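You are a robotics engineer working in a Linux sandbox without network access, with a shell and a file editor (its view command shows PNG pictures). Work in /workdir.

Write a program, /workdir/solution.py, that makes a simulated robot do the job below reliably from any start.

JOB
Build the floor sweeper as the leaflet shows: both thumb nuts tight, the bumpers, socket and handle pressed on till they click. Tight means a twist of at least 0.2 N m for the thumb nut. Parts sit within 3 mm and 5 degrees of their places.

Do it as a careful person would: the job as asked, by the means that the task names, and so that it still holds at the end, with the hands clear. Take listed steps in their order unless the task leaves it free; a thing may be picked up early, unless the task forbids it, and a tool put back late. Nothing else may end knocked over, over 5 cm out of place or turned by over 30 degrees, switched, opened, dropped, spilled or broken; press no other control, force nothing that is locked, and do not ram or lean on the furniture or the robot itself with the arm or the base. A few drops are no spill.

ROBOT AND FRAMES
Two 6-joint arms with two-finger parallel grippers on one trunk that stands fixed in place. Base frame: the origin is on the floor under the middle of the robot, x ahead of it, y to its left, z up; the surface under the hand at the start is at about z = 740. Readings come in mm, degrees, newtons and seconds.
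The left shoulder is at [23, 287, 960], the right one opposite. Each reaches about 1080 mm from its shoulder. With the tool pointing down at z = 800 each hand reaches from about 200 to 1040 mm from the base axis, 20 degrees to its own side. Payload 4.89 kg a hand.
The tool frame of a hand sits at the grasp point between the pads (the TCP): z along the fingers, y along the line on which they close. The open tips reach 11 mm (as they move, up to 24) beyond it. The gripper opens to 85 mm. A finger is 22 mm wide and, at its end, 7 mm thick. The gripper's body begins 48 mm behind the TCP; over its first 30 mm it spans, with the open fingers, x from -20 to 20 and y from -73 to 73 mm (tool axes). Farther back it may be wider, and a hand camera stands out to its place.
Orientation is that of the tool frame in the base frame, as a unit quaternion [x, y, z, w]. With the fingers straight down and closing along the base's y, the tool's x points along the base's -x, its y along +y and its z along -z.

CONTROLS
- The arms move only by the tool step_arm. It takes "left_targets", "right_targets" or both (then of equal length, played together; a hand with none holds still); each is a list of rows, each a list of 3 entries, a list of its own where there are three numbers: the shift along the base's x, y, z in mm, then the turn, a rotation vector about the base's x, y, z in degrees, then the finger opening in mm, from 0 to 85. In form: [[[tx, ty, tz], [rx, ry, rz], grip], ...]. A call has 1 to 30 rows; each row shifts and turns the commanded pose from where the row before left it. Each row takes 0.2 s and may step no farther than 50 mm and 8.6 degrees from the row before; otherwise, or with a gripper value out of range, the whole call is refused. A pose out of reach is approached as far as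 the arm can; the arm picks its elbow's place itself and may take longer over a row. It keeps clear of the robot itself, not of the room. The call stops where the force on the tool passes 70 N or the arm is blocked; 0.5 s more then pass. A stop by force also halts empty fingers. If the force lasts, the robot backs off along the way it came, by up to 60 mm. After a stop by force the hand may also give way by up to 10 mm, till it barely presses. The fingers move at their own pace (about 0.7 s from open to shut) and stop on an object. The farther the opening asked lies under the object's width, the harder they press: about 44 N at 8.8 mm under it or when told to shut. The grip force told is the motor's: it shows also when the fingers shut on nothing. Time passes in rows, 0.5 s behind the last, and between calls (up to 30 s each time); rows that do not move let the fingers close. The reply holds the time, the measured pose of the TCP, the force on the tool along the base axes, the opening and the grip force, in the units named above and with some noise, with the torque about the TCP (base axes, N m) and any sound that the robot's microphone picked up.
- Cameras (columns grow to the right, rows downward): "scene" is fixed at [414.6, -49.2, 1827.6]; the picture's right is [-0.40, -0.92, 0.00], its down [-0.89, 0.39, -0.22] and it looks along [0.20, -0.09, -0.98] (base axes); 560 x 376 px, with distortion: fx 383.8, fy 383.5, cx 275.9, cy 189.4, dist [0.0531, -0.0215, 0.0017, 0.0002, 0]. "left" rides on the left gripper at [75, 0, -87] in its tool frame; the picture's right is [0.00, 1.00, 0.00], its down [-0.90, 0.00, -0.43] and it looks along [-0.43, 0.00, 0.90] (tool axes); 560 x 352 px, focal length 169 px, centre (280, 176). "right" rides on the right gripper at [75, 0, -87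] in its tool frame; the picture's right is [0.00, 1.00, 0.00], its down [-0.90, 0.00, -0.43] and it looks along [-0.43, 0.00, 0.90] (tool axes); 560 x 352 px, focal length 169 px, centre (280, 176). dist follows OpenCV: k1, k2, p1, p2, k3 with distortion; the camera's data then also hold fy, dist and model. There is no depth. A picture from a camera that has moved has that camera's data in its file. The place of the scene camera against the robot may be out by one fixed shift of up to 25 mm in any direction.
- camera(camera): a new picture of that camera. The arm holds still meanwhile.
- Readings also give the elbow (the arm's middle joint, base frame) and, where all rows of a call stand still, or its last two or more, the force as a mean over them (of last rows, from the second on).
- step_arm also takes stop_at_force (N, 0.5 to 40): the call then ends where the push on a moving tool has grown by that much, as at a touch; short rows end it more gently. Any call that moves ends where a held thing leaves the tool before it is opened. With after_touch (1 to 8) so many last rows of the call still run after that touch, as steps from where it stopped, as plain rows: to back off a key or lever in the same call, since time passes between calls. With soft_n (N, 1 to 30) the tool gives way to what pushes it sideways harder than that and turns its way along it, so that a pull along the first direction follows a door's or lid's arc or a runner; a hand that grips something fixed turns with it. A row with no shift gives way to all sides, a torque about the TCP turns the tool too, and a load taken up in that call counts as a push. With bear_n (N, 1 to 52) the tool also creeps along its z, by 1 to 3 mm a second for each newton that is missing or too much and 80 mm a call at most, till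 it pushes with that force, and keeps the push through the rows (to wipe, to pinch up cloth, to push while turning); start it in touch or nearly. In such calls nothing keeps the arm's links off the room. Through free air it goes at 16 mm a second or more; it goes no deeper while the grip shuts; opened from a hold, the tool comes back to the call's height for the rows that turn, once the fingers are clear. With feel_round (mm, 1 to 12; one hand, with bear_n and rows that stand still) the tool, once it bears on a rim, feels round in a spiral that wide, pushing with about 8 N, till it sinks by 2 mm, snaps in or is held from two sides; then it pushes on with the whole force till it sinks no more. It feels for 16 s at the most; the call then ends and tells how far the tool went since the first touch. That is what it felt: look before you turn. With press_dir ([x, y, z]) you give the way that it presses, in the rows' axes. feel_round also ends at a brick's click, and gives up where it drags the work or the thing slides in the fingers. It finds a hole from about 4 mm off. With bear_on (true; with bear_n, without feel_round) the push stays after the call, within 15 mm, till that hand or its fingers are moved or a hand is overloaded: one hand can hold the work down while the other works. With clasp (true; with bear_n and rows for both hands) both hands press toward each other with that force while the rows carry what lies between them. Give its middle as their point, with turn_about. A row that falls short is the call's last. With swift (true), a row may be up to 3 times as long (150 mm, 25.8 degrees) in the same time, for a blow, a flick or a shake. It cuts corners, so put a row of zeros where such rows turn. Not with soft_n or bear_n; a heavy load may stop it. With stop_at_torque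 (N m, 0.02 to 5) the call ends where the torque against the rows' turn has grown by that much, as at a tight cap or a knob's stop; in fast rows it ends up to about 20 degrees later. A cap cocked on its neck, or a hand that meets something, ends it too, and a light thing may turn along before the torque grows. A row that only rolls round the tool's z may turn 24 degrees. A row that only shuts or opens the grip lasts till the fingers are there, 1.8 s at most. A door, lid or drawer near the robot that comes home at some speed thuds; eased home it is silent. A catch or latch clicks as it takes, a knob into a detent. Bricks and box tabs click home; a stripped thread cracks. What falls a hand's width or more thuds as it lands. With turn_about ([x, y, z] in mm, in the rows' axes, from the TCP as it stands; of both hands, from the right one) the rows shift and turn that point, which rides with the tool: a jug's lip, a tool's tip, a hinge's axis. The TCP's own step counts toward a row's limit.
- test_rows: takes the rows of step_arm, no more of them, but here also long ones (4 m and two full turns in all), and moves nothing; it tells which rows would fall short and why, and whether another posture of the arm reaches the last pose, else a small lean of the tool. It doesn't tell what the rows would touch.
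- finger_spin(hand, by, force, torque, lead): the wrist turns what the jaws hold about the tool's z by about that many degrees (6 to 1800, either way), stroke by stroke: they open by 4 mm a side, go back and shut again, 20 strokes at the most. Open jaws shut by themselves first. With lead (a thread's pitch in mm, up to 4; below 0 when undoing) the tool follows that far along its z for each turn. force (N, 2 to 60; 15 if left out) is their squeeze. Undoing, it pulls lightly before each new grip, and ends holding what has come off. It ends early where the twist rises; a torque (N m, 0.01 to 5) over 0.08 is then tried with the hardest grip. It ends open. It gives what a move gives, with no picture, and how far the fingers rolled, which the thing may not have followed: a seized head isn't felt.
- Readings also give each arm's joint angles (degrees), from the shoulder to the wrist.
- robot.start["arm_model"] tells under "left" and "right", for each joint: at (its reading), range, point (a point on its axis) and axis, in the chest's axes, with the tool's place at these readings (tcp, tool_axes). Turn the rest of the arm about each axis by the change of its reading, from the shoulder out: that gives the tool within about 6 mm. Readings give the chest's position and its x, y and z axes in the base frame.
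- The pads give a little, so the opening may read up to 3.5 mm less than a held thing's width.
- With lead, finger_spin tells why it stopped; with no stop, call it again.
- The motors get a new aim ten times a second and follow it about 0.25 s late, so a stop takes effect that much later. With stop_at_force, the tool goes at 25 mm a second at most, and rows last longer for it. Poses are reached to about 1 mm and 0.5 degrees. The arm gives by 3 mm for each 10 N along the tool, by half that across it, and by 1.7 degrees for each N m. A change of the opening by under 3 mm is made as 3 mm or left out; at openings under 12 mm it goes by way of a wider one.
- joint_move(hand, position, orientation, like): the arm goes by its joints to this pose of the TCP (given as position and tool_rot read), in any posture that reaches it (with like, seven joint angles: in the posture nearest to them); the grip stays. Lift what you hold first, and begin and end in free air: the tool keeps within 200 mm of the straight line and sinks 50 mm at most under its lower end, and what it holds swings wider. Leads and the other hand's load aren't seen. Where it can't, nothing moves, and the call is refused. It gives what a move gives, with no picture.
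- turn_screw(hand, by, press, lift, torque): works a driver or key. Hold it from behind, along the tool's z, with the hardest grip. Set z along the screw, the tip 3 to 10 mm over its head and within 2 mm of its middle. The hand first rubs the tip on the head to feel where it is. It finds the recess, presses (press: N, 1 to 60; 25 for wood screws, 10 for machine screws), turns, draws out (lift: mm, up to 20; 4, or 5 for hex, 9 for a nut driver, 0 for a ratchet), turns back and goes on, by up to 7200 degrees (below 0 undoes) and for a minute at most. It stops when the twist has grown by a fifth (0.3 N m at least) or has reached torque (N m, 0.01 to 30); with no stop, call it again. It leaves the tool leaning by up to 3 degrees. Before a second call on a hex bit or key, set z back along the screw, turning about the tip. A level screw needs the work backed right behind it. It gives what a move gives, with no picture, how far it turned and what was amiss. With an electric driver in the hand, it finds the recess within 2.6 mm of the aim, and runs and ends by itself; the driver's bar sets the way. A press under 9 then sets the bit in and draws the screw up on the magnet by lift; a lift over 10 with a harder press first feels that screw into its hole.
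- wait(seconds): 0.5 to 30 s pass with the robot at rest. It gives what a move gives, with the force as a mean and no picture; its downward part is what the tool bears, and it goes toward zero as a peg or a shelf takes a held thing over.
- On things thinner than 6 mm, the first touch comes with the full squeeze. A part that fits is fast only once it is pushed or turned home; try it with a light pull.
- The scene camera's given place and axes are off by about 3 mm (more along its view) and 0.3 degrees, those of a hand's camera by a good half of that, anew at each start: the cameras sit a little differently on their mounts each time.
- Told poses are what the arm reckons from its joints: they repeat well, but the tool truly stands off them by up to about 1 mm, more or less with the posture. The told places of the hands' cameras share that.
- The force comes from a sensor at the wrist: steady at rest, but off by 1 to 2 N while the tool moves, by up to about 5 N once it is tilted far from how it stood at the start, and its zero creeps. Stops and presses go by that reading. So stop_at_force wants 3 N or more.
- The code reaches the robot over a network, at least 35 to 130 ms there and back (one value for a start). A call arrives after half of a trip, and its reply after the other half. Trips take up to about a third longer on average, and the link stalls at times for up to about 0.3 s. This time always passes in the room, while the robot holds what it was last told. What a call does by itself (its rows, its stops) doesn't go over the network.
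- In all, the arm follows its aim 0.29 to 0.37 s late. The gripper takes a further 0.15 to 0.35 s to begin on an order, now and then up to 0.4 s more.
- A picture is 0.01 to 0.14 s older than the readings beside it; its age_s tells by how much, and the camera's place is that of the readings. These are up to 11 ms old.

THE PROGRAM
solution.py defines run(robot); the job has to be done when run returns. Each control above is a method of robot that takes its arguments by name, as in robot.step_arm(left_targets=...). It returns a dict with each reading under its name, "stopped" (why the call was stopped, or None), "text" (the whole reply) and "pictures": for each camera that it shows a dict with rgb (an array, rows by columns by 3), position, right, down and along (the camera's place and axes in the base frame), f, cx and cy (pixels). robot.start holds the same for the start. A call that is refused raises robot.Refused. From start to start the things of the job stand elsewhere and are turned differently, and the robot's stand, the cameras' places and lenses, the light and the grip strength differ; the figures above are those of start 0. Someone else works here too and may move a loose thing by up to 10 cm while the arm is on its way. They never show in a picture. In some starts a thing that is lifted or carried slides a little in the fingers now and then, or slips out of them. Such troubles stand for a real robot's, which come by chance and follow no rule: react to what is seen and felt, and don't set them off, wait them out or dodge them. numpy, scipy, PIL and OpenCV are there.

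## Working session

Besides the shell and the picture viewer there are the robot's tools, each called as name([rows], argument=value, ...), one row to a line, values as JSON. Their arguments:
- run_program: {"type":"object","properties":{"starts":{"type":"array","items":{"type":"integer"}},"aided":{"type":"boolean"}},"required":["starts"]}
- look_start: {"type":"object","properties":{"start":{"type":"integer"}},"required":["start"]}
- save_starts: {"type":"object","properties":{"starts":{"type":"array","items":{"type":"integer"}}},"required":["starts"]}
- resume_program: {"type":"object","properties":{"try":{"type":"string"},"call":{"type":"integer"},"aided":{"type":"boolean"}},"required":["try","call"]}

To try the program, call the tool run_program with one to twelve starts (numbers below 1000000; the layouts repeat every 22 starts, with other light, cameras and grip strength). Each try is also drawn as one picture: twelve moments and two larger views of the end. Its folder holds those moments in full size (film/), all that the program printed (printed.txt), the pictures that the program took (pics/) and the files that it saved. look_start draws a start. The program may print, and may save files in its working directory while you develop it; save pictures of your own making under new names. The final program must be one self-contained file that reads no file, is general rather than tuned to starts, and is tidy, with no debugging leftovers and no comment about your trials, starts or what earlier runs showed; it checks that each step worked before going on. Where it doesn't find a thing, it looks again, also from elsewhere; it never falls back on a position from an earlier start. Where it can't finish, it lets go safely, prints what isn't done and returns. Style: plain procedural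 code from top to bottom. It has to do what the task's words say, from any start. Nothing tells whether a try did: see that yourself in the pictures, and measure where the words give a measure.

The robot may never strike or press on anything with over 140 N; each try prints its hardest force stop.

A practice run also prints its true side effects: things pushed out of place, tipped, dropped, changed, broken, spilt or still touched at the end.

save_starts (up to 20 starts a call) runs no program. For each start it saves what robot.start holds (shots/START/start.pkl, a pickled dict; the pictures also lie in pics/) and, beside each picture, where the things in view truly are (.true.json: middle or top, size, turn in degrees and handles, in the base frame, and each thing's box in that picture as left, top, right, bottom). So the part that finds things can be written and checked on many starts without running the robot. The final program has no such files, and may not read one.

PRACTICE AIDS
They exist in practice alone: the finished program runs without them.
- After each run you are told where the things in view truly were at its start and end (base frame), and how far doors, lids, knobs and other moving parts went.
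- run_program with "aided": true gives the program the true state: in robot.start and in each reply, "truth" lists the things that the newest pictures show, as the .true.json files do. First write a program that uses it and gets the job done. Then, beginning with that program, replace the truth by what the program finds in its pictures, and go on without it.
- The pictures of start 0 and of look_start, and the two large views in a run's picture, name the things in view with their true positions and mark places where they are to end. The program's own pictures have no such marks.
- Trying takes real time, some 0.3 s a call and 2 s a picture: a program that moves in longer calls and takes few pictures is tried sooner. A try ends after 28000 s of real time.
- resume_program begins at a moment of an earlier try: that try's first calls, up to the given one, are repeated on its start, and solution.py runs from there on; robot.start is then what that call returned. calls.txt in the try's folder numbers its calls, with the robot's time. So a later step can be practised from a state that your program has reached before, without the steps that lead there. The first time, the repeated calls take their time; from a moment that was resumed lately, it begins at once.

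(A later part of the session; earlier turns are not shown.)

```bash
cd /workdir && cat src/30_world.py src/40_arms.py
```

```text
# ---------------------------------------------------------------- what lies on the bench

ROOM = {"bench": 740.0, "clutter": None}
THINGS = []
MAP_CORNER, MAP_SIZE, CELL = np.array([200.0, -900.0]), (500, 900), 2.0
VOXEL, TALLEST, NEAREST, STATION = 6.0, 300.0, 280.0, 600.0
FLAT = (6, 6, 0.02, 0.005, 0.005, 4)
RESTING = (6, 6, 0.15, 0.03, 0.03, 4)
FREE = (4, 4, 4, 15, 15, 15)
LONG = (6, 6, 4, 5, 5, 5)
FAR_FIT, GOOD_FIT = 0.2, 0.3
UPRIGHT, ON_SIDE = (0, 0), (90, 90)
GROUPS = (["chassis"], ["cover"], ["pan"], ["socket"], ["roller"], ["comb"], ["handle"], ["wheel", "nut", "bumper"])
# What gives a part away: its paints, the size of its blob and, for each height of that, how its axis may lean.
SIGNS = {"chassis": ((GREY,), 65, {15: [UPRIGHT]}),
         "cover": ((RED,), 50, {16: [UPRIGHT]}),
         "pan": ((BLUE,), 26, {16: [UPRIGHT, ON_SIDE, (140, 170)]}),
         "socket": ((GREEN,), 10, {18: [(70, 110), UPRIGHT, (180, 180)]}),
         "roller": ((BRISTLE,), 26, {22: [(85, 95)]}),
         "comb": ((YELLOW,), 14, {24: [UPRIGHT], 4: [ON_SIDE]}),
         "handle": ((DARK,), 10, {180: [UPRIGHT], 12: [ON_SIDE]}),
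         "wheel": ((DARK, WHITE), 11, {20: [(20, 55), (80, 90)]}),
         "nut": ((DARK,), 8, {16: [UPRIGHT, (15, 100), (160, 180)]}),
         "bumper": ((WHITE,), 8, {16: [UPRIGHT, (15, 90)]})}


def things(kind, state=None):
    return [thing for thing in THINGS if thing["kind"] == kind and state in (None, thing["state"])]


def add_thing(kind, place, state="loose"):
    THINGS.append({"kind": kind, "shape": SHAPES[kind], "pose": place, "state": state, "tries": 0})
    return THINGS[-1]


def forget(thing):
    THINGS[:] = [other for other in THINGS if other is not thing]


def middle_of(thing):
    return apply(thing["pose"], thing["shape"]["middle"])


def bodies(*but):
    return [(thing["shape"], thing["pose"]) for thing in THINGS if not any(thing is other for other in but)]


def leeway_of(kind):
    return FLAT if kind == "chassis" else LONG if SHAPES[kind]["radius"] > 40 else FREE


def map_points(height):
    rows, columns = np.mgrid[:MAP_SIZE[0], :MAP_SIZE[1]]
    return np.dstack([MAP_CORNER[0] + rows * CELL, MAP_CORNER[1] + columns * CELL,
                      np.full(rows.shape, ROOM["bench"] + height)])


def map_cells(points):
    cells = np.round((np.asarray(points)[..., :2] - MAP_CORNER) / CELL)
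    return np.clip(cells, 0, np.subtract(MAP_SIZE, 1)).astype(np.int32)


def disc(radius):
    return cv2.getStructuringElement(cv2.MORPH_ELLIPSE, (2 * round(radius / CELL) + 1,) * 2)


def mosaic(views, layers, height):
    """One layer of each view, laid on a level plane; steep and near views count most."""
    points, total, weights = map_points(height), 0.0, 1e-9
    for view, layer in zip(views, layers):
        pixels, sight = project(view, points), eye_of(view)[:3, 3] - points
        far = np.linalg.norm(sight, axis=2)
        weight = sample(open_pixels(view), pixels, cv2.BORDER_CONSTANT) * (300 / far) ** 2
        weight *= np.maximum(sight[..., 2] / far - 0.5, 0) ** 3
        total, weights = total + weight * sample(layer.astype(np.float32), pixels), weights + weight
    return (total / weights).astype(np.float32)


def footprints(shapes, margin):
    mask = np.zeros(MAP_SIZE, np.uint8)
    for shape, place in shapes:
        cv2.fillConvexPoly(mask, cv2.convexHull(map_cells(apply(place, shape["corners"]))[:, ::-1].copy()), 1)
    return cv2.dilate(mask, disc(margin)) > 0


def best_views(views, point, count):
    """The numbers of the views that show a point best."""
    rated = []
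    for number, view in enumerate(views):
        sight = eye_of(view)[:3, 3] - point
        if sample(open_pixels(view), project(view, point)[None, None], cv2.BORDER_CONSTANT)[0, 0] > 0.99:
            rated.append((sight @ sight / max(sight[2], 1), number))
    return [number for _, number in sorted(rated)[:count]]


def resting_guesses(kind, spot, lean):
    """Poses in which a part may lie with its middle near a spot and its axis leaning within a range."""
    shape, count = SHAPES[kind], 3000 if kind == "chassis" else 1200
    turns = np.column_stack([RANDOM.uniform(*lean, count), RANDOM.uniform(0, 360, count)])
    rotations = Rotation.from_euler("xz", turns, degrees=True)
    places = np.tile(np.eye(4), (count, 1, 1))
    places[:, :3, :3] = rotations.as_matrix()
    marked = shape["skin"][shape["skin_paint"] != STEEL]
    scatter = RANDOM.normal(size=(count, 3)) * (3 + 0.05 * shape["radius"])
    places[:, :3, 3] = spot - rotations.apply((marked.min(axis=0) + marked.max(axis=0)) / 2) + scatter
    raised = 0 if kind == "chassis" else RANDOM.uniform(0, support_height(spot) + 10, count)
    places[:, 2, 3] = ROOM["bench"] - (places[:, 2, :3] @ shape["corners"].T).min(axis=1) + raised
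    return places


def search_spot(views, tables, kind, spot, leans, others, tries):
    """The best pose of a part near a spot, and its merit. The first range of leans is the usual one."""
    best = (None, -1.0)
    for lean in leans:
        guesses = resting_guesses(kind, spot, lean)
        place, merit = search_pose(views, tables, SHAPES[kind], guesses, leeway_of(kind), others, tries=tries)
        merit *= stands_out(views, tables, SHAPES[kind], place) * (1 if lean is leans[0] else 0.95)
        if merit > best[1]:
            best = (place, merit)
    return best


def support_height(spot):
    """How high the chassis or the cover stands under a spot."""
    height = 0.0
    for thing in things("chassis") + things("cover"):
        if np.all(np.abs(apply(inverse(thing["pose"]), spot)[:2]) < (105, 80)):
            top = WALL_TOP if thing["kind"] == "chassis" else COVER_TOP
            height = max(height, thing["pose"][2, 3] + top - ROOM["bench"])
    return height


def likely_spots(views, tables, kind, height, area):
    """Where blobs of about a part's paint and size lie, the clearest first."""
    colours, size, _ = SIGNS[kind]
    plan = area * mosaic(views, [soft(table[..., list(colours)].max(axis=2) - 0.4, 0.2) for table in tables], height)
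    blobs = cv2.GaussianBlur(plan, (0, 0), size / CELL) - cv2.GaussianBlur(plan, (0, 0), 2 * size / CELL)
    peaks = np.argwhere((blobs == cv2.dilate(blobs, disc(size))) & (blobs > 0.008) & area)
    return [np.append(MAP_CORNER + cell * CELL, ROOM["bench"] + height)
            for cell in sorted(peaks, key=lambda cell: -blobs[tuple(cell)])]


def clashes(kind, place, *but):
    """Whether a part in this pose would lie within a known thing."""
    shape = SHAPES[kind]
    return any(np.mean(distance_to(there, apply(inverse(where) @ place, shape["skin"])) < 0) > 0.25
               or np.mean(distance_to(shape, apply(inverse(place) @ where, there["skin"])) < 0) > 0.25
               for there, where in bodies(*things("rack"), *things("strip"), *but))


def find_parts(views, kinds, area):
    """Adds missing parts of these kinds that show within an area of the map; tells whether it found any."""
    others = bodies()
    tables = [paint_table(view, others) for view in views]
    found = []
    for kind in kinds:
        missing = COUNTS[kind] - len(things(kind))
        for height, leans in SIGNS[kind][2].items():
            for spot in likely_spots(views, tables, kind, height, area)[:missing + 3 + len(kinds)]:
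                chosen = best_views(views, spot, 3)
                if chosen:
                    place, merit = search_spot([views[k] for k in chosen], [tables[k] for k in chosen], kind, spot,
                                               leans, others, 4 // len(leans))
                    found.append((merit * area[tuple(map_cells(place[:3, 3]))], kind, place))
                    log("  cand", kind, spot, place[:3, 3], place[:3, 2], merit, found[-1][0])
    for merit, kind, place in sorted(found, key=lambda entry: -entry[0] * (1.6 if entry[1] == "wheel" else 1)):
        best = max(entry[0] for entry in found if entry[1] == kind)
        if merit > max(FAR_FIT, best / 2) and len(things(kind)) < COUNTS[kind] and not clashes(kind, place):
            add_thing(kind, place)
            log("found", kind, place[:3, 3], place[:3, 2], merit)
    return len(THINGS) > len(others)


def find_all_parts(views, area, groups=GROUPS):
    for group in groups:
        for _ in range(3):
            missing = [kind for kind in group if len(things(kind)) < COUNTS[kind]]
            if not missing or not find_parts(views, missing, area):
                break


def shows_bench(views, height):
    """The map cells at a height through which some view sees the bare bench."""
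    points, seen = map_points(height), False
    for view in views:
        if "bench" not in view:
            wood = ((view["paint"][..., BENCH] > 0.8) & (open_pixels(view) > 0)).astype(np.uint8)
            _, labels, stats, _ = cv2.connectedComponentsWithStats(cv2.erode(wood, np.ones((3, 3), np.uint8)))
            view["bench"] = ((stats[labels, cv2.CC_STAT_AREA] > 400) & (labels > 0)).astype(np.float32)
        seen = seen | (sample(view["bench"], project(view, points), cv2.BORDER_CONSTANT) > 0.9)
    return seen


def heights_seen(views):
    """How high things may stand on the bench: as high as no view sees the bench through them."""
    standing, height = ndimage.distance_transform_edt(ROOM["top"]) * CELL > 30, np.zeros(MAP_SIZE, np.float32)
    for level in np.arange(12, TALLEST, 12):
        standing &= ndimage.binary_dilation(~shows_bench(views, level), iterations=3)
        height[standing] = level + 12
    return np.maximum(ndimage.minimum_filter(height, 3), height * (height > 80))


def match_plan(layers, pattern, size, yaws, area):
    """The pose on the bench at which a pattern, a function of x and y, matches some maps best."""
    best, cells = (-np.inf, None), round(size / CELL)
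    for yaw in yaws:
        local = np.dstack(np.mgrid[-cells:cells + 1, -cells:cells + 1]) * CELL @ turn(Z * yaw)[:2, :2]
        score = area * sum(cv2.filter2D(layer.astype(np.float32), -1, kernel, borderType=cv2.BORDER_CONSTANT)
                           for layer, kernel in zip(layers, pattern(local[..., 0], local[..., 1])))
        cell = np.unravel_index(np.argmax(score), score.shape)
        if score[cell] > best[0]:
            best = (score[cell], pose([*(MAP_CORNER + np.multiply(cell, CELL)), ROOM["bench"]], turn(Z * yaw)))
    log("pattern", best[0], best[1][:3, 3])
    return best[1]


def board_pattern(kind, x, y):
    """A board is redder than the bench round it, and its pegs and forks are dark."""
    (low_x, low_y, _), (high_x, high_y, _) = SHAPES[kind]["solids"][0][0][[0, -1]]
    beyond = np.max([low_x - x, x - high_x, low_y - y, y - high_y], axis=0)
    inside, around = beyond < 0, (beyond >= 0) & (beyond < 10)
    points = np.column_stack([x.ravel(), y.ravel(), np.full(x.size, 14)])
    pegs = np.zeros(x.shape)
    pegs[inside] = np.abs(distance_to(SHAPES[kind], points[inside.ravel()]) + 2) < 3
    return [inside / inside.sum() - around / around.sum(), 1.5 * pegs / pegs.sum()]


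def leaflet_pattern(x, y):
    inside = (x > 0) & (x < 40) & (np.abs(y) < 210)
    around = (x > -20) & (x < 40) & (np.abs(y) < 270) & ~inside
    return [around / around.sum() - inside / inside.sum()]


def add_fixture(kind, views, guess, play, reaches):
    leeway = (play, play, 0.1, 0.02, 0.02, play / 3)
    return add_thing(kind, fit_edges(views, SHAPES[kind], guess, leeway, bodies(), reaches)[0], "fixed")


def map_bench(views):
    """Finds the wooden top, the leaflet on it and the work place before that leaflet."""
    wood = shows_bench(views, 0).astype(np.uint8)
    _, labels, stats, _ = cv2.connectedComponentsWithStats(cv2.morphologyEx(wood, cv2.MORPH_OPEN, disc(10)))
    cells = np.argwhere(labels == 1 + np.argmax(stats[1:, cv2.CC_STAT_AREA]))
    top = np.zeros(MAP_SIZE, np.uint8)
    cv2.fillConvexPoly(top, cv2.boxPoints(cv2.minAreaRect(cells[:, ::-1].copy())).astype(np.int32), 1)
    ROOM["top"] = top > 0
    x, y, _ = np.moveaxis(map_points(0), 2, 0)
    guess = match_plan([wood], leaflet_pattern, 280, range(-40, 41, 2), ROOM["top"] & (np.abs(y) < STATION / 2))
    leaflet = add_fixture("leaflet", views, guess, 5, (5, 3, 2))
    ROOM["station"] = (np.abs(y - leaflet["pose"][1, 3]) < STATION) & (x > NEAREST) & ~footprints(bodies(), 0)
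    ROOM["station"] &= ROOM["top"].any(axis=1, keepdims=True) & (x < x[ROOM["top"]].max() - 15)


def find_boards(views):
    """Adds the two boards, whose forks and pegs the fingers have to miss."""
    images = [cv2.GaussianBlur(view["image"], (0, 0), 0.6) for view in views]
    redness = mosaic(views, [(i[..., 0] + i[..., 2] - 2 * i[..., 1]) / (i.sum(axis=2) + 0.1) for i in images], 8)
    light = np.log(mosaic(views, [i.sum(axis=2) for i in images], 14) + 0.1)
    wood = (mosaic(views, [view["paint"][..., BENCH] for view in views], 8) > 0.7) & ROOM["station"]
    wood &= ndimage.distance_transform_edt(ROOM["top"]) * CELL > 25
    roomy = ndimage.distance_transform_edt(ROOM["station"]) * CELL
    redness = np.clip((redness - np.median(redness[wood])) / 0.02, -1, 1)
    spots = np.clip((cv2.GaussianBlur(light, (0, 0), 4) - light) / 0.15, -1, 1)
    for kind, size, turns in (("rack", 230, 360), ("strip", 140, 180)):
        bare = wood & ~footprints(bodies(), 4)
        guess = match_plan([redness * bare, spots * bare], functools.partial(board_pattern, kind), size,
                           range(0, turns, 2), roomy > 0.6 * SHAPES[kind]["half"][1])
        add_fixture(kind, [views[k] for k in best_views(views, guess[:3, 3], 4)], guess, 2, (2, 1.5))


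def find_racked_parts(views):
    """Adds the combs and the handle if they show in their holders."""
    rack = things("rack")[0]["pose"]
    for kind, at in (("comb", (0, 0, 21)), ("comb", (47, 0, 21)), ("handle", (166, -66, 8))):
        guess = rack @ pose(at, turn(Z * 90))
        tables = [paint_table(view, bodies()) for view in views]
        place, share = fit_edges(views, SHAPES[kind], guess, (1, 1, 0.3, 0.3, 0.3, 0.5), bodies(), (3, 2))
        shown = paint_score(views, tables, SHAPES[kind], place[None], 400)[1][0]
        if shown > -0.5 and not clashes(kind, place):
            add_thing(kind, place)
            log("found", kind, place[:3, 3], share, shown)


def map_clutter(views):
    """Maps what has no model, on the bench and beyond it, and takes the tall things out of the work place."""
    top, height = ROOM["top"], heights_seen(views)
    height[footprints(bodies(), 25)] = 0
    _, labels, stats, _ = cv2.connectedComponentsWithStats((height > 70).astype(np.uint8))
    foreign = (labels > 0) & (stats[labels, cv2.CC_STAT_WIDTH:cv2.CC_STAT_AREA].max(axis=2) * CELL > 60)
    ROOM["station"] &= cv2.dilate(foreign.astype(np.uint8), disc(10)) == 0
    rows = np.flatnonzero(top.any(axis=1))
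    beside = np.clip((ndimage.distance_transform_edt(~top) * CELL - 170) * 2.5, 0, TALLEST)
    beside[:(rows[0] + rows[-1]) // 2] = np.minimum(beside[:(rows[0] + rows[-1]) // 2], 40)
    ROOM["height"] = np.maximum(height, beside)
< truncated lines 295-305 >
...ransform_edt(free).astype(np.float32) * VOXEL - VOXEL / 2


# ---------------------------------------------------------------- the arms

ROBOT = {"clicked": False}
ARMS = {hand: {"side": side, "held": None} for hand, side in zip(HANDS, (1, -1))}
DOWN = np.diag([-1.0, 1.0, -1.0])
CAMERA = np.array([75.0, 0.0, -87.0])
UPPER_ARM, FOREARM, WRIST_ASIDE, WRIST_LINK, WRIST_TO_TCP = 425.0, 392.2, 134.0, 100.0, 242.1
HAND_BALLS = np.array([[84, 0, -101, 31], [50, 0, -120, 22], [0, 0, -105, 41], [0, 0, -145, 43],
                       [0, 0, -190, 45], [0, 0, -242, 50], [0, 0, -275, 48]], float)
ROLL_LIMIT = 168


def other(hand):
    return HANDS[1 - HANDS.index(hand)]


def require(condition, trouble):
    if not condition:
        raise RuntimeError(trouble)


def take_readings(reply):
    ROBOT["clicked"] |= any(sound in str(reply.get("heard")) for sound in ("click", "snap"))
    for hand, arm in ARMS.items():
        arm["tool"] = pose(reply[f"{hand}_position"], Rotation.from_quat(reply[f"{hand}_tool_rot"]).as_matrix())
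        arm["gap"] = float(np.clip(reply[f"{hand}_finger_gap"], 0, 85))
        arm["force"] = np.array(reply[f"{hand}_force"], float)
        if "aim" not in arm or np.any(np.greater(apart(arm["aim"], arm["tool"]), (1.3, 0.6))):
            arm["aim"] = arm["tool"]
    for hand, arm in ARMS.items():
        if arm["held"]:
            arm["held"]["pose"] = arm["tool"] @ arm["hold"]
            if arm["gap"] < arm["width"] / 3:
                give_up_hold(hand)
    return reply


def give_up_hold(hand):
    """Notes that the fingers are empty; the part is expected on the bench under them."""
    thing, ARMS[hand]["held"] = ARMS[hand]["held"], None
    spot = middle_of(thing)
    thing["pose"] = shifted(thing["pose"], Z * (ROOM["bench"] + support_height(spot) + 12 - spot[2]))
    raise RuntimeError(f"the {thing['kind']} is no longer in the fingers")


def wrist_axes(hand, places, alongs):
    """The wrist point, the normal of the arm's plane and the direction of the wrist link."""
    arm = ARMS[hand]
    wrist = places - WRIST_TO_TCP * alongs
    out = wrist - arm["base"]
    swing = np.arctan2(out[:, 1], out[:, 0]) + arm["side"] * np.arcsin(
        WRIST_ASIDE / np.maximum(np.hypot(out[:, 0], out[:, 1]), WRIST_ASIDE))
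    normal = np.column_stack([-np.sin(swing), np.cos(swing), np.zeros(len(swing))])
    return wrist, normal, np.cross(alongs, normal)


def roll_of(hand, tools):
    link = wrist_axes(hand, tools[:, :3, 3], tools[:, :3, 2])[2]
    return np.degrees(np.arctan2(-np.sum(link * tools[:, :3, 1], axis=1), -np.sum(link * tools[:, :3, 0], axis=1)))


def posture(hand, tools):
    """For each tool pose, how much reach the arm has to spare, and balls (x, y, z, radius) that cover it."""
    arm = ARMS[hand]
    wrist, normal, link = wrist_axes(hand, tools[:, :3, 3], tools[:, :3, 2])
    knuckle, inward = wrist - WRIST_LINK * unit(link), -arm["side"] * normal
    end = knuckle - (WRIST_ASIDE - 7) * inward
    span = np.linalg.norm(end - arm["base"], axis=1, keepdims=True)
    line = (end - arm["base"]) / span
    ahead = np.minimum((span ** 2 + UPPER_ARM ** 2 - FOREARM ** 2) / (2 * span), UPPER_ARM)
    elbow = arm["base"] + ahead * line + np.sqrt(UPPER_ARM ** 2 - ahead ** 2) * np.cross(line, normal)
    centres = [tools[:, :3, :3] @ ball[:3] + tools[:, :3, 3] for ball in HAND_BALLS]
    centres += [(wrist + knuckle) / 2, knuckle, knuckle - 25 * unit(link), (knuckle + end) / 2, end - 25 * inward]
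    forearm = [end + (elbow - end) * k / 6 for k in range(7)]
    centres += forearm + [elbow + 131 * inward + (arm["base"] - elbow) * k / 5 for k in range(6)]
    radii = np.concatenate([HAND_BALLS[:, 3], [45, 50, 48, 48, 48], [55] * 7, [75] * 6])
    balls = np.dstack([np.stack(centres, axis=1), np.tile(radii, (len(tools), 1))])
    folded = np.linalg.norm(balls[:, :3, None, :3] - balls[:, None, -13:, :3], axis=3).min(axis=(1, 2)) < 115
    awkward = folded | (span[:, 0] < 230) | (np.linalg.norm(link, axis=1) < 0.35)
    awkward |= np.abs(roll_of(hand, tools)) > ROLL_LIMIT
    return np.where(awkward, -100.0, UPPER_ARM + FOREARM - 12 - span[:, 0]), balls


def between(hand, start, goal, fractions):
    """Tool poses on a straight line; the wrist rolls the way round that its range allows."""
    fractions = np.asarray(fractions, float)[:, None]
    tools = np.tile(np.eye(4), (len(fractions), 1, 1))
    tools[:, :3, 3] = start[:3, 3] + fractions * (goal[:3, 3] - start[:3, 3])
    lean = turn_of(turn_onto(start[:3, 2], goal[:3, 2]))
    tools[:, :3, 2] = Rotation.from_rotvec(fractions * lean, degrees=True).apply(start[:3, 2].copy())
    first, last = np.radians(roll_of(hand, np.array([start, goal])))
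    roll = first + fractions * (last - first)
    link = unit(wrist_axes(hand, tools[:, :3, 3], tools[:, :3, 2])[2])
    tools[:, :3, 0] = np.sin(roll) * np.cross(tools[:, :3, 2], link) - np.cos(roll) * link
    tools[:, :3, 1] = np.cross(tools[:, :3, 2], tools[:, :3, 0])
    if abs(last - first) < 1 and apart(start, goal)[1] < 30:
        turns = Rotation.from_rotvec(fractions * offset_of(goal, start)[3:], degrees=True)
        tools[:, :3, :3] = turns.as_matrix() @ start[:3, :3]
    return tools


def way_length(hand, start, goal):
    """The length of a move in mm, a degree of turn counting as 6."""
    tools = between(hand, start, goal, np.linspace(0, 1, 13))
    return 12 * max(max(far, 6 * turned) for far, turned in map(apart, tools[:-1], tools[1:]))


def room_around(points, but=(), limit=90):
    """The distance of each point from the bench and all that stands on it, up to a limit."""
    flat = points.reshape(-1, 3)
    room = np.minimum(flat[:, 2] - ROOM["bench"], limit)
    if ROOM["clutter"] is not None:
        cells = (flat - [*MAP_CORNER, ROOM["bench"]]) / VOXEL
        room = np.minimum(room, ndimage.map_coordinates(ROOM["clutter"], cells.T, order=1, mode="nearest"))
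    squares = np.sum(flat * flat, axis=1)
    for shape, place in bodies(*but, *(arm["held"] for arm in ARMS.values())):
        middle = apply(place, shape["middle"])
        near = np.flatnonzero(squares - 2 * (flat @ middle) + middle @ middle < (shape["radius"] + limit) ** 2)
        local = apply(inverse(place), flat[near])
        beyond = np.linalg.norm(np.maximum(np.abs(local - shape["middle"]) - shape["half"], 0), axis=1)
        close = beyond < room[near]
        if close.any():
            exact = distance_to(shape, local[close])
            room[near[close]] = np.minimum(room[near[close]], np.maximum(exact, np.where(exact > 0, beyond[close], exact)))
    return room.reshape(points.shape[:-1])


def carried(tools, points):
    return np.einsum("nij,kj->nki", tools[:, :3, :3], points) + tools[:, None, :3, 3]


def room_between_hands(tools, gap, there_gap):
    """The room between two hands, for poses of the one in the tool frame of the other."""
    mine, theirs = fingers_model(round(gap)), fingers_model(round(there_gap))
    tips = mine["hull"][mine["hull"][:, 2] > tip_of(gap) - 22]
    points = carried(tools, np.vstack([mine["corners"], tips[::3]]))
    back = carried(np.linalg.inv(tools), theirs["corners"])
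    balls, radii = carried(tools, HAND_BALLS[:4, :3]), HAND_BALLS[:4, 3]
    return np.min([distance_to(theirs, points.reshape(-1, 3)).reshape(len(tools), -1).min(axis=1),
                   np.min(np.linalg.norm(points[:, :, None] - HAND_BALLS[:4, :3], axis=3) - radii, axis=(1, 2)) - 5,
                   np.min(np.linalg.norm(back[:, :, None] - HAND_BALLS[:4, :3], axis=3) - radii, axis=(1, 2)) - 5,
                   np.min(np.linalg.norm(balls[:, :, None] - HAND_BALLS[:4, :3], axis=3) - radii - radii[:, None],
                          axis=(1, 2)) - 12], axis=0)


def room_between(hand, tools, gap, there, there_gap):
    """For each tool pose, the room between this arm and the other one, with its tool there."""
    balls, theirs = posture(hand, tools)[1], posture(other(hand), there[None])[1][0]
    far = np.linalg.norm(balls[:, :, None, :3] - theirs[:, :3], axis=3) - balls[:, :, None, 3] - theirs[:, 3]
    room = np.min([far.min(axis=(1, 2)) - 12,
                   np.min(np.linalg.norm(balls[:, 4:, :3] - there[:3, 3], axis=2) - balls[:, 4:, 3], axis=1) - 70,
                   np.min(np.linalg.norm(theirs[4:, :3] - tools[:, None, :3, 3], axis=2) - theirs[4:, 3], axis=1) - 70],
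                  axis=0)
    return np.minimum(room, room_between_hands(inverse(there) @ tools, gap, there_gap)) if room.min() < 220 else room


def clearance(hand, tools, gap, but=(), fine=False, laden=False, alone=False):
    """For each tool pose, the least room round the fingers and the arm; below zero also when out of reach."""
    arm, twin = ARMS[hand], ARMS[other(hand)]
    spare, balls = posture(hand, tools)
    if spare.min() < 0:
        return np.minimum(spare, 0) - 50
    fingers = fingers_model(round(gap))
    points = [fingers["corners"], fingers["hull"][::9]]
    if fine:
        points.append(fingers["hull"][fingers["hull"][:, 2] > tip_of(gap) - 22])
    if laden and arm["held"]:
        points.append(apply(arm["hold"], arm["held"]["shape"]["hull"][::3]))
    room = np.minimum(room_around(carried(tools, np.vstack(points)), but, 10 if fine else 30).min(axis=1),
                      np.min(room_around(balls[:, :-6, :3], but) - balls[:, :-6, 3], axis=1) - 4)
    return room if alone else np.minimum(room, room_between(hand, tools, gap, twin["tool"], twin["gap"]))


def send(hand, tools, grip=None, **options):
    """Steps through tool poses, and gives the last reply."""
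    arm = ARMS[hand]
    arm["grip"] = arm["grip"] if grip is None else float(np.clip(grip, 0, 85))
    for begin in range(0, len(tools), 30):
        batch = list(tools[begin:begin + 30])
        steps = [offset_of(to, since) for since, to in zip([tools[begin - 1] if begin else arm["aim"]] + batch, batch)]
        rows = [[step[:3].tolist(), step[3:].tolist(), arm["grip"]] for step in steps]
        arm["aim"] = batch[-1]
        reply = take_readings(ROBOT["link"].step_arm(**{f"{hand}_targets": rows}, **options))
        if reply["stopped"]:
            break
    return reply


def glide(hand, goals, grip=None):
    """Moves along straight legs, easing into and out of each one."""
    tools, start = [], ARMS[hand]["aim"]
    for goal in goals:
        steps = np.linspace(0, 1, 3 + int(way_length(hand, start, goal) / 30))[1:]
        tools.extend(between(hand, start, goal, steps ** 2 * (3 - 2 * steps)))
        start = goal
    stopped = send(hand, tools, grip)["stopped"]
    require(not stopped, f"a move was stopped: {stopped}")


def feel(hand, goal, force, step=5.0):
    """Moves slowly and stops at a touch; tells whether the way was free."""
    start = ARMS[hand]["aim"]
    steps = np.linspace(0, 1, 2 + int(way_length(hand, start, goal) / step))[1:]
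    return send(hand, between(hand, start, goal, steps), stop_at_force=force)["stopped"] is None


def settle(hand, goal):
    """Moves to a near pose and trims what the joints' friction leaves over."""
    arm = ARMS[hand]
    glide(hand, [goal])
    for _ in range(2):
        error = offset_of(arm["tool"], goal)
        if np.linalg.norm(error[:3]) < 0.5 and np.linalg.norm(error[3:]) < 0.25:
            break
        arm["aim"] = nudged(goal, error * (1 if np.linalg.norm(error[:3]) > 1.3 else 0.5))
        send(hand, [goal] * 2)


def set_fingers(hand, opening):
    send(hand, [ARMS[hand]["aim"]] * 3, opening)


def lift(hand, height):
    glide(hand, [shifted(ARMS[hand]["aim"], Z * height)])


def bear_down(hand, force, **options):
    send(hand, [ARMS[hand]["aim"]] * 4, bear_n=force, press_dir=[0, 0, -1], **options)


def backed(tool, distance):
    return shifted(tool, -distance * tool[:3, 2])


def raised(hand, tool, height):
    """A pose lifted till the fingers and their load are that high, and drawn in as far as the reach demands."""
    arm = ARMS[hand]
    low = tool[2, 3] - 25
    if arm["held"]:
        low = min(low, apply(tool @ arm["hold"], arm["held"]["shape"]["corners"])[:, 2].min())
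    tool = shifted(tool, Z * max(0, ROOM["bench"] + height - low))
    spare = posture(hand, tool[None])[0][0]
    return shifted(tool, unit((tool[:3, 3] - arm["base"]) * [1, 1, 0]) * min(0, 1.3 * spare - 3) * (spare != -100))


def route(hand, goal, gap):
    """Corners of a free way to a pose, as low as may be, or None."""
    start = ARMS[hand]["aim"]
    gaps = {round(gap), round(ARMS[hand]["gap"])}
    ends = [min(clearance(hand, end[None], g, laden=True)[0] for g in gaps) for end in (start, goal)]
    heights = [0] * (apart(start, goal)[0] < 90) + [70, 110, 170, 250, 330]
    for attempt in range(150):
        height = heights[attempt] if attempt < len(heights) else RANDOM.uniform(70, 330)
        corners = [start, goal]
        if attempt >= len(heights):
            corners = [shifted(backed(end, RANDOM.uniform(0, 120)), RANDOM.normal(size=3) * [40, 40, 0]) for end in corners]
            middle = between(hand, *corners, [RANDOM.uniform(0.2, 0.8)])[0]
            corners.insert(1, shifted(middle, [RANDOM.uniform(-250, 50), RANDOM.normal() * 100, 0]))
        corners = [raised(hand, corner, height) for corner in corners] + [goal]
        wanted = max(6.0, 25 - attempt / 4)
        for a, b in zip([start] + corners, corners):
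            tools = between(hand, a, b, np.linspace(0, 1, 2 + int(way_length(hand, a, b) / 18))[1:])
            need = wanted
            for end, room in zip((start, goal), ends):
                gone = np.linalg.norm(tools[:, :3, 3] - end[:3, 3], axis=1)
                need = np.minimum(need, max(room, -5) - 2 + np.maximum(0, gone - 40) / 6)
            if any(np.any(clearance(hand, tools, g, laden=True) < need) for g in gaps):
                break
        else:
            log("route", hand, attempt, ends)
            return [b for a, b in zip([start] + corners, corners) if b is goal or max(apart(a, b)) > 0.5]
    log("NO ROUTE", hand, start[:3, 3], goal[:3, 3], ends)
    return None


def travel(hand, goal, grip=None):
    """Goes to a pose by a free way; tells whether there was one."""
    corners = route(hand, goal, ARMS[hand]["gap"] if grip is None else grip)
    if corners is None:
        return False
    glide(hand, corners, grip)
    if apart(ARMS[hand]["tool"], goal)[0] > 1.3:
        glide(hand, [goal])
    return apart(ARMS[hand]["tool"], goal)[0] < 3


def park(hand):
    goal = pose([400, ARMS[hand]["side"] * 560, ROOM["bench"] + 350], DOWN)
    return apart(ARMS[hand]["tool"], goal)[0] < 70 or travel(hand, goal)


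def snap(hand):
    picture = ROBOT["link"].camera(camera=hand)["pictures"][hand]
    return make_view(picture, hand, ARMS[hand]["tool"], ARMS[hand]["gap"])


def connect(robot):
    ROBOT["link"] = robot
    take_readings(robot.start)
    for hand, arm in ARMS.items():
        arm["base"] = np.add(robot.start["chest position"], robot.start["arm_model"][hand]["point"][0])
        arm["grip"] = 85.0
        MOUNT[hand] = np.eye(4)
```

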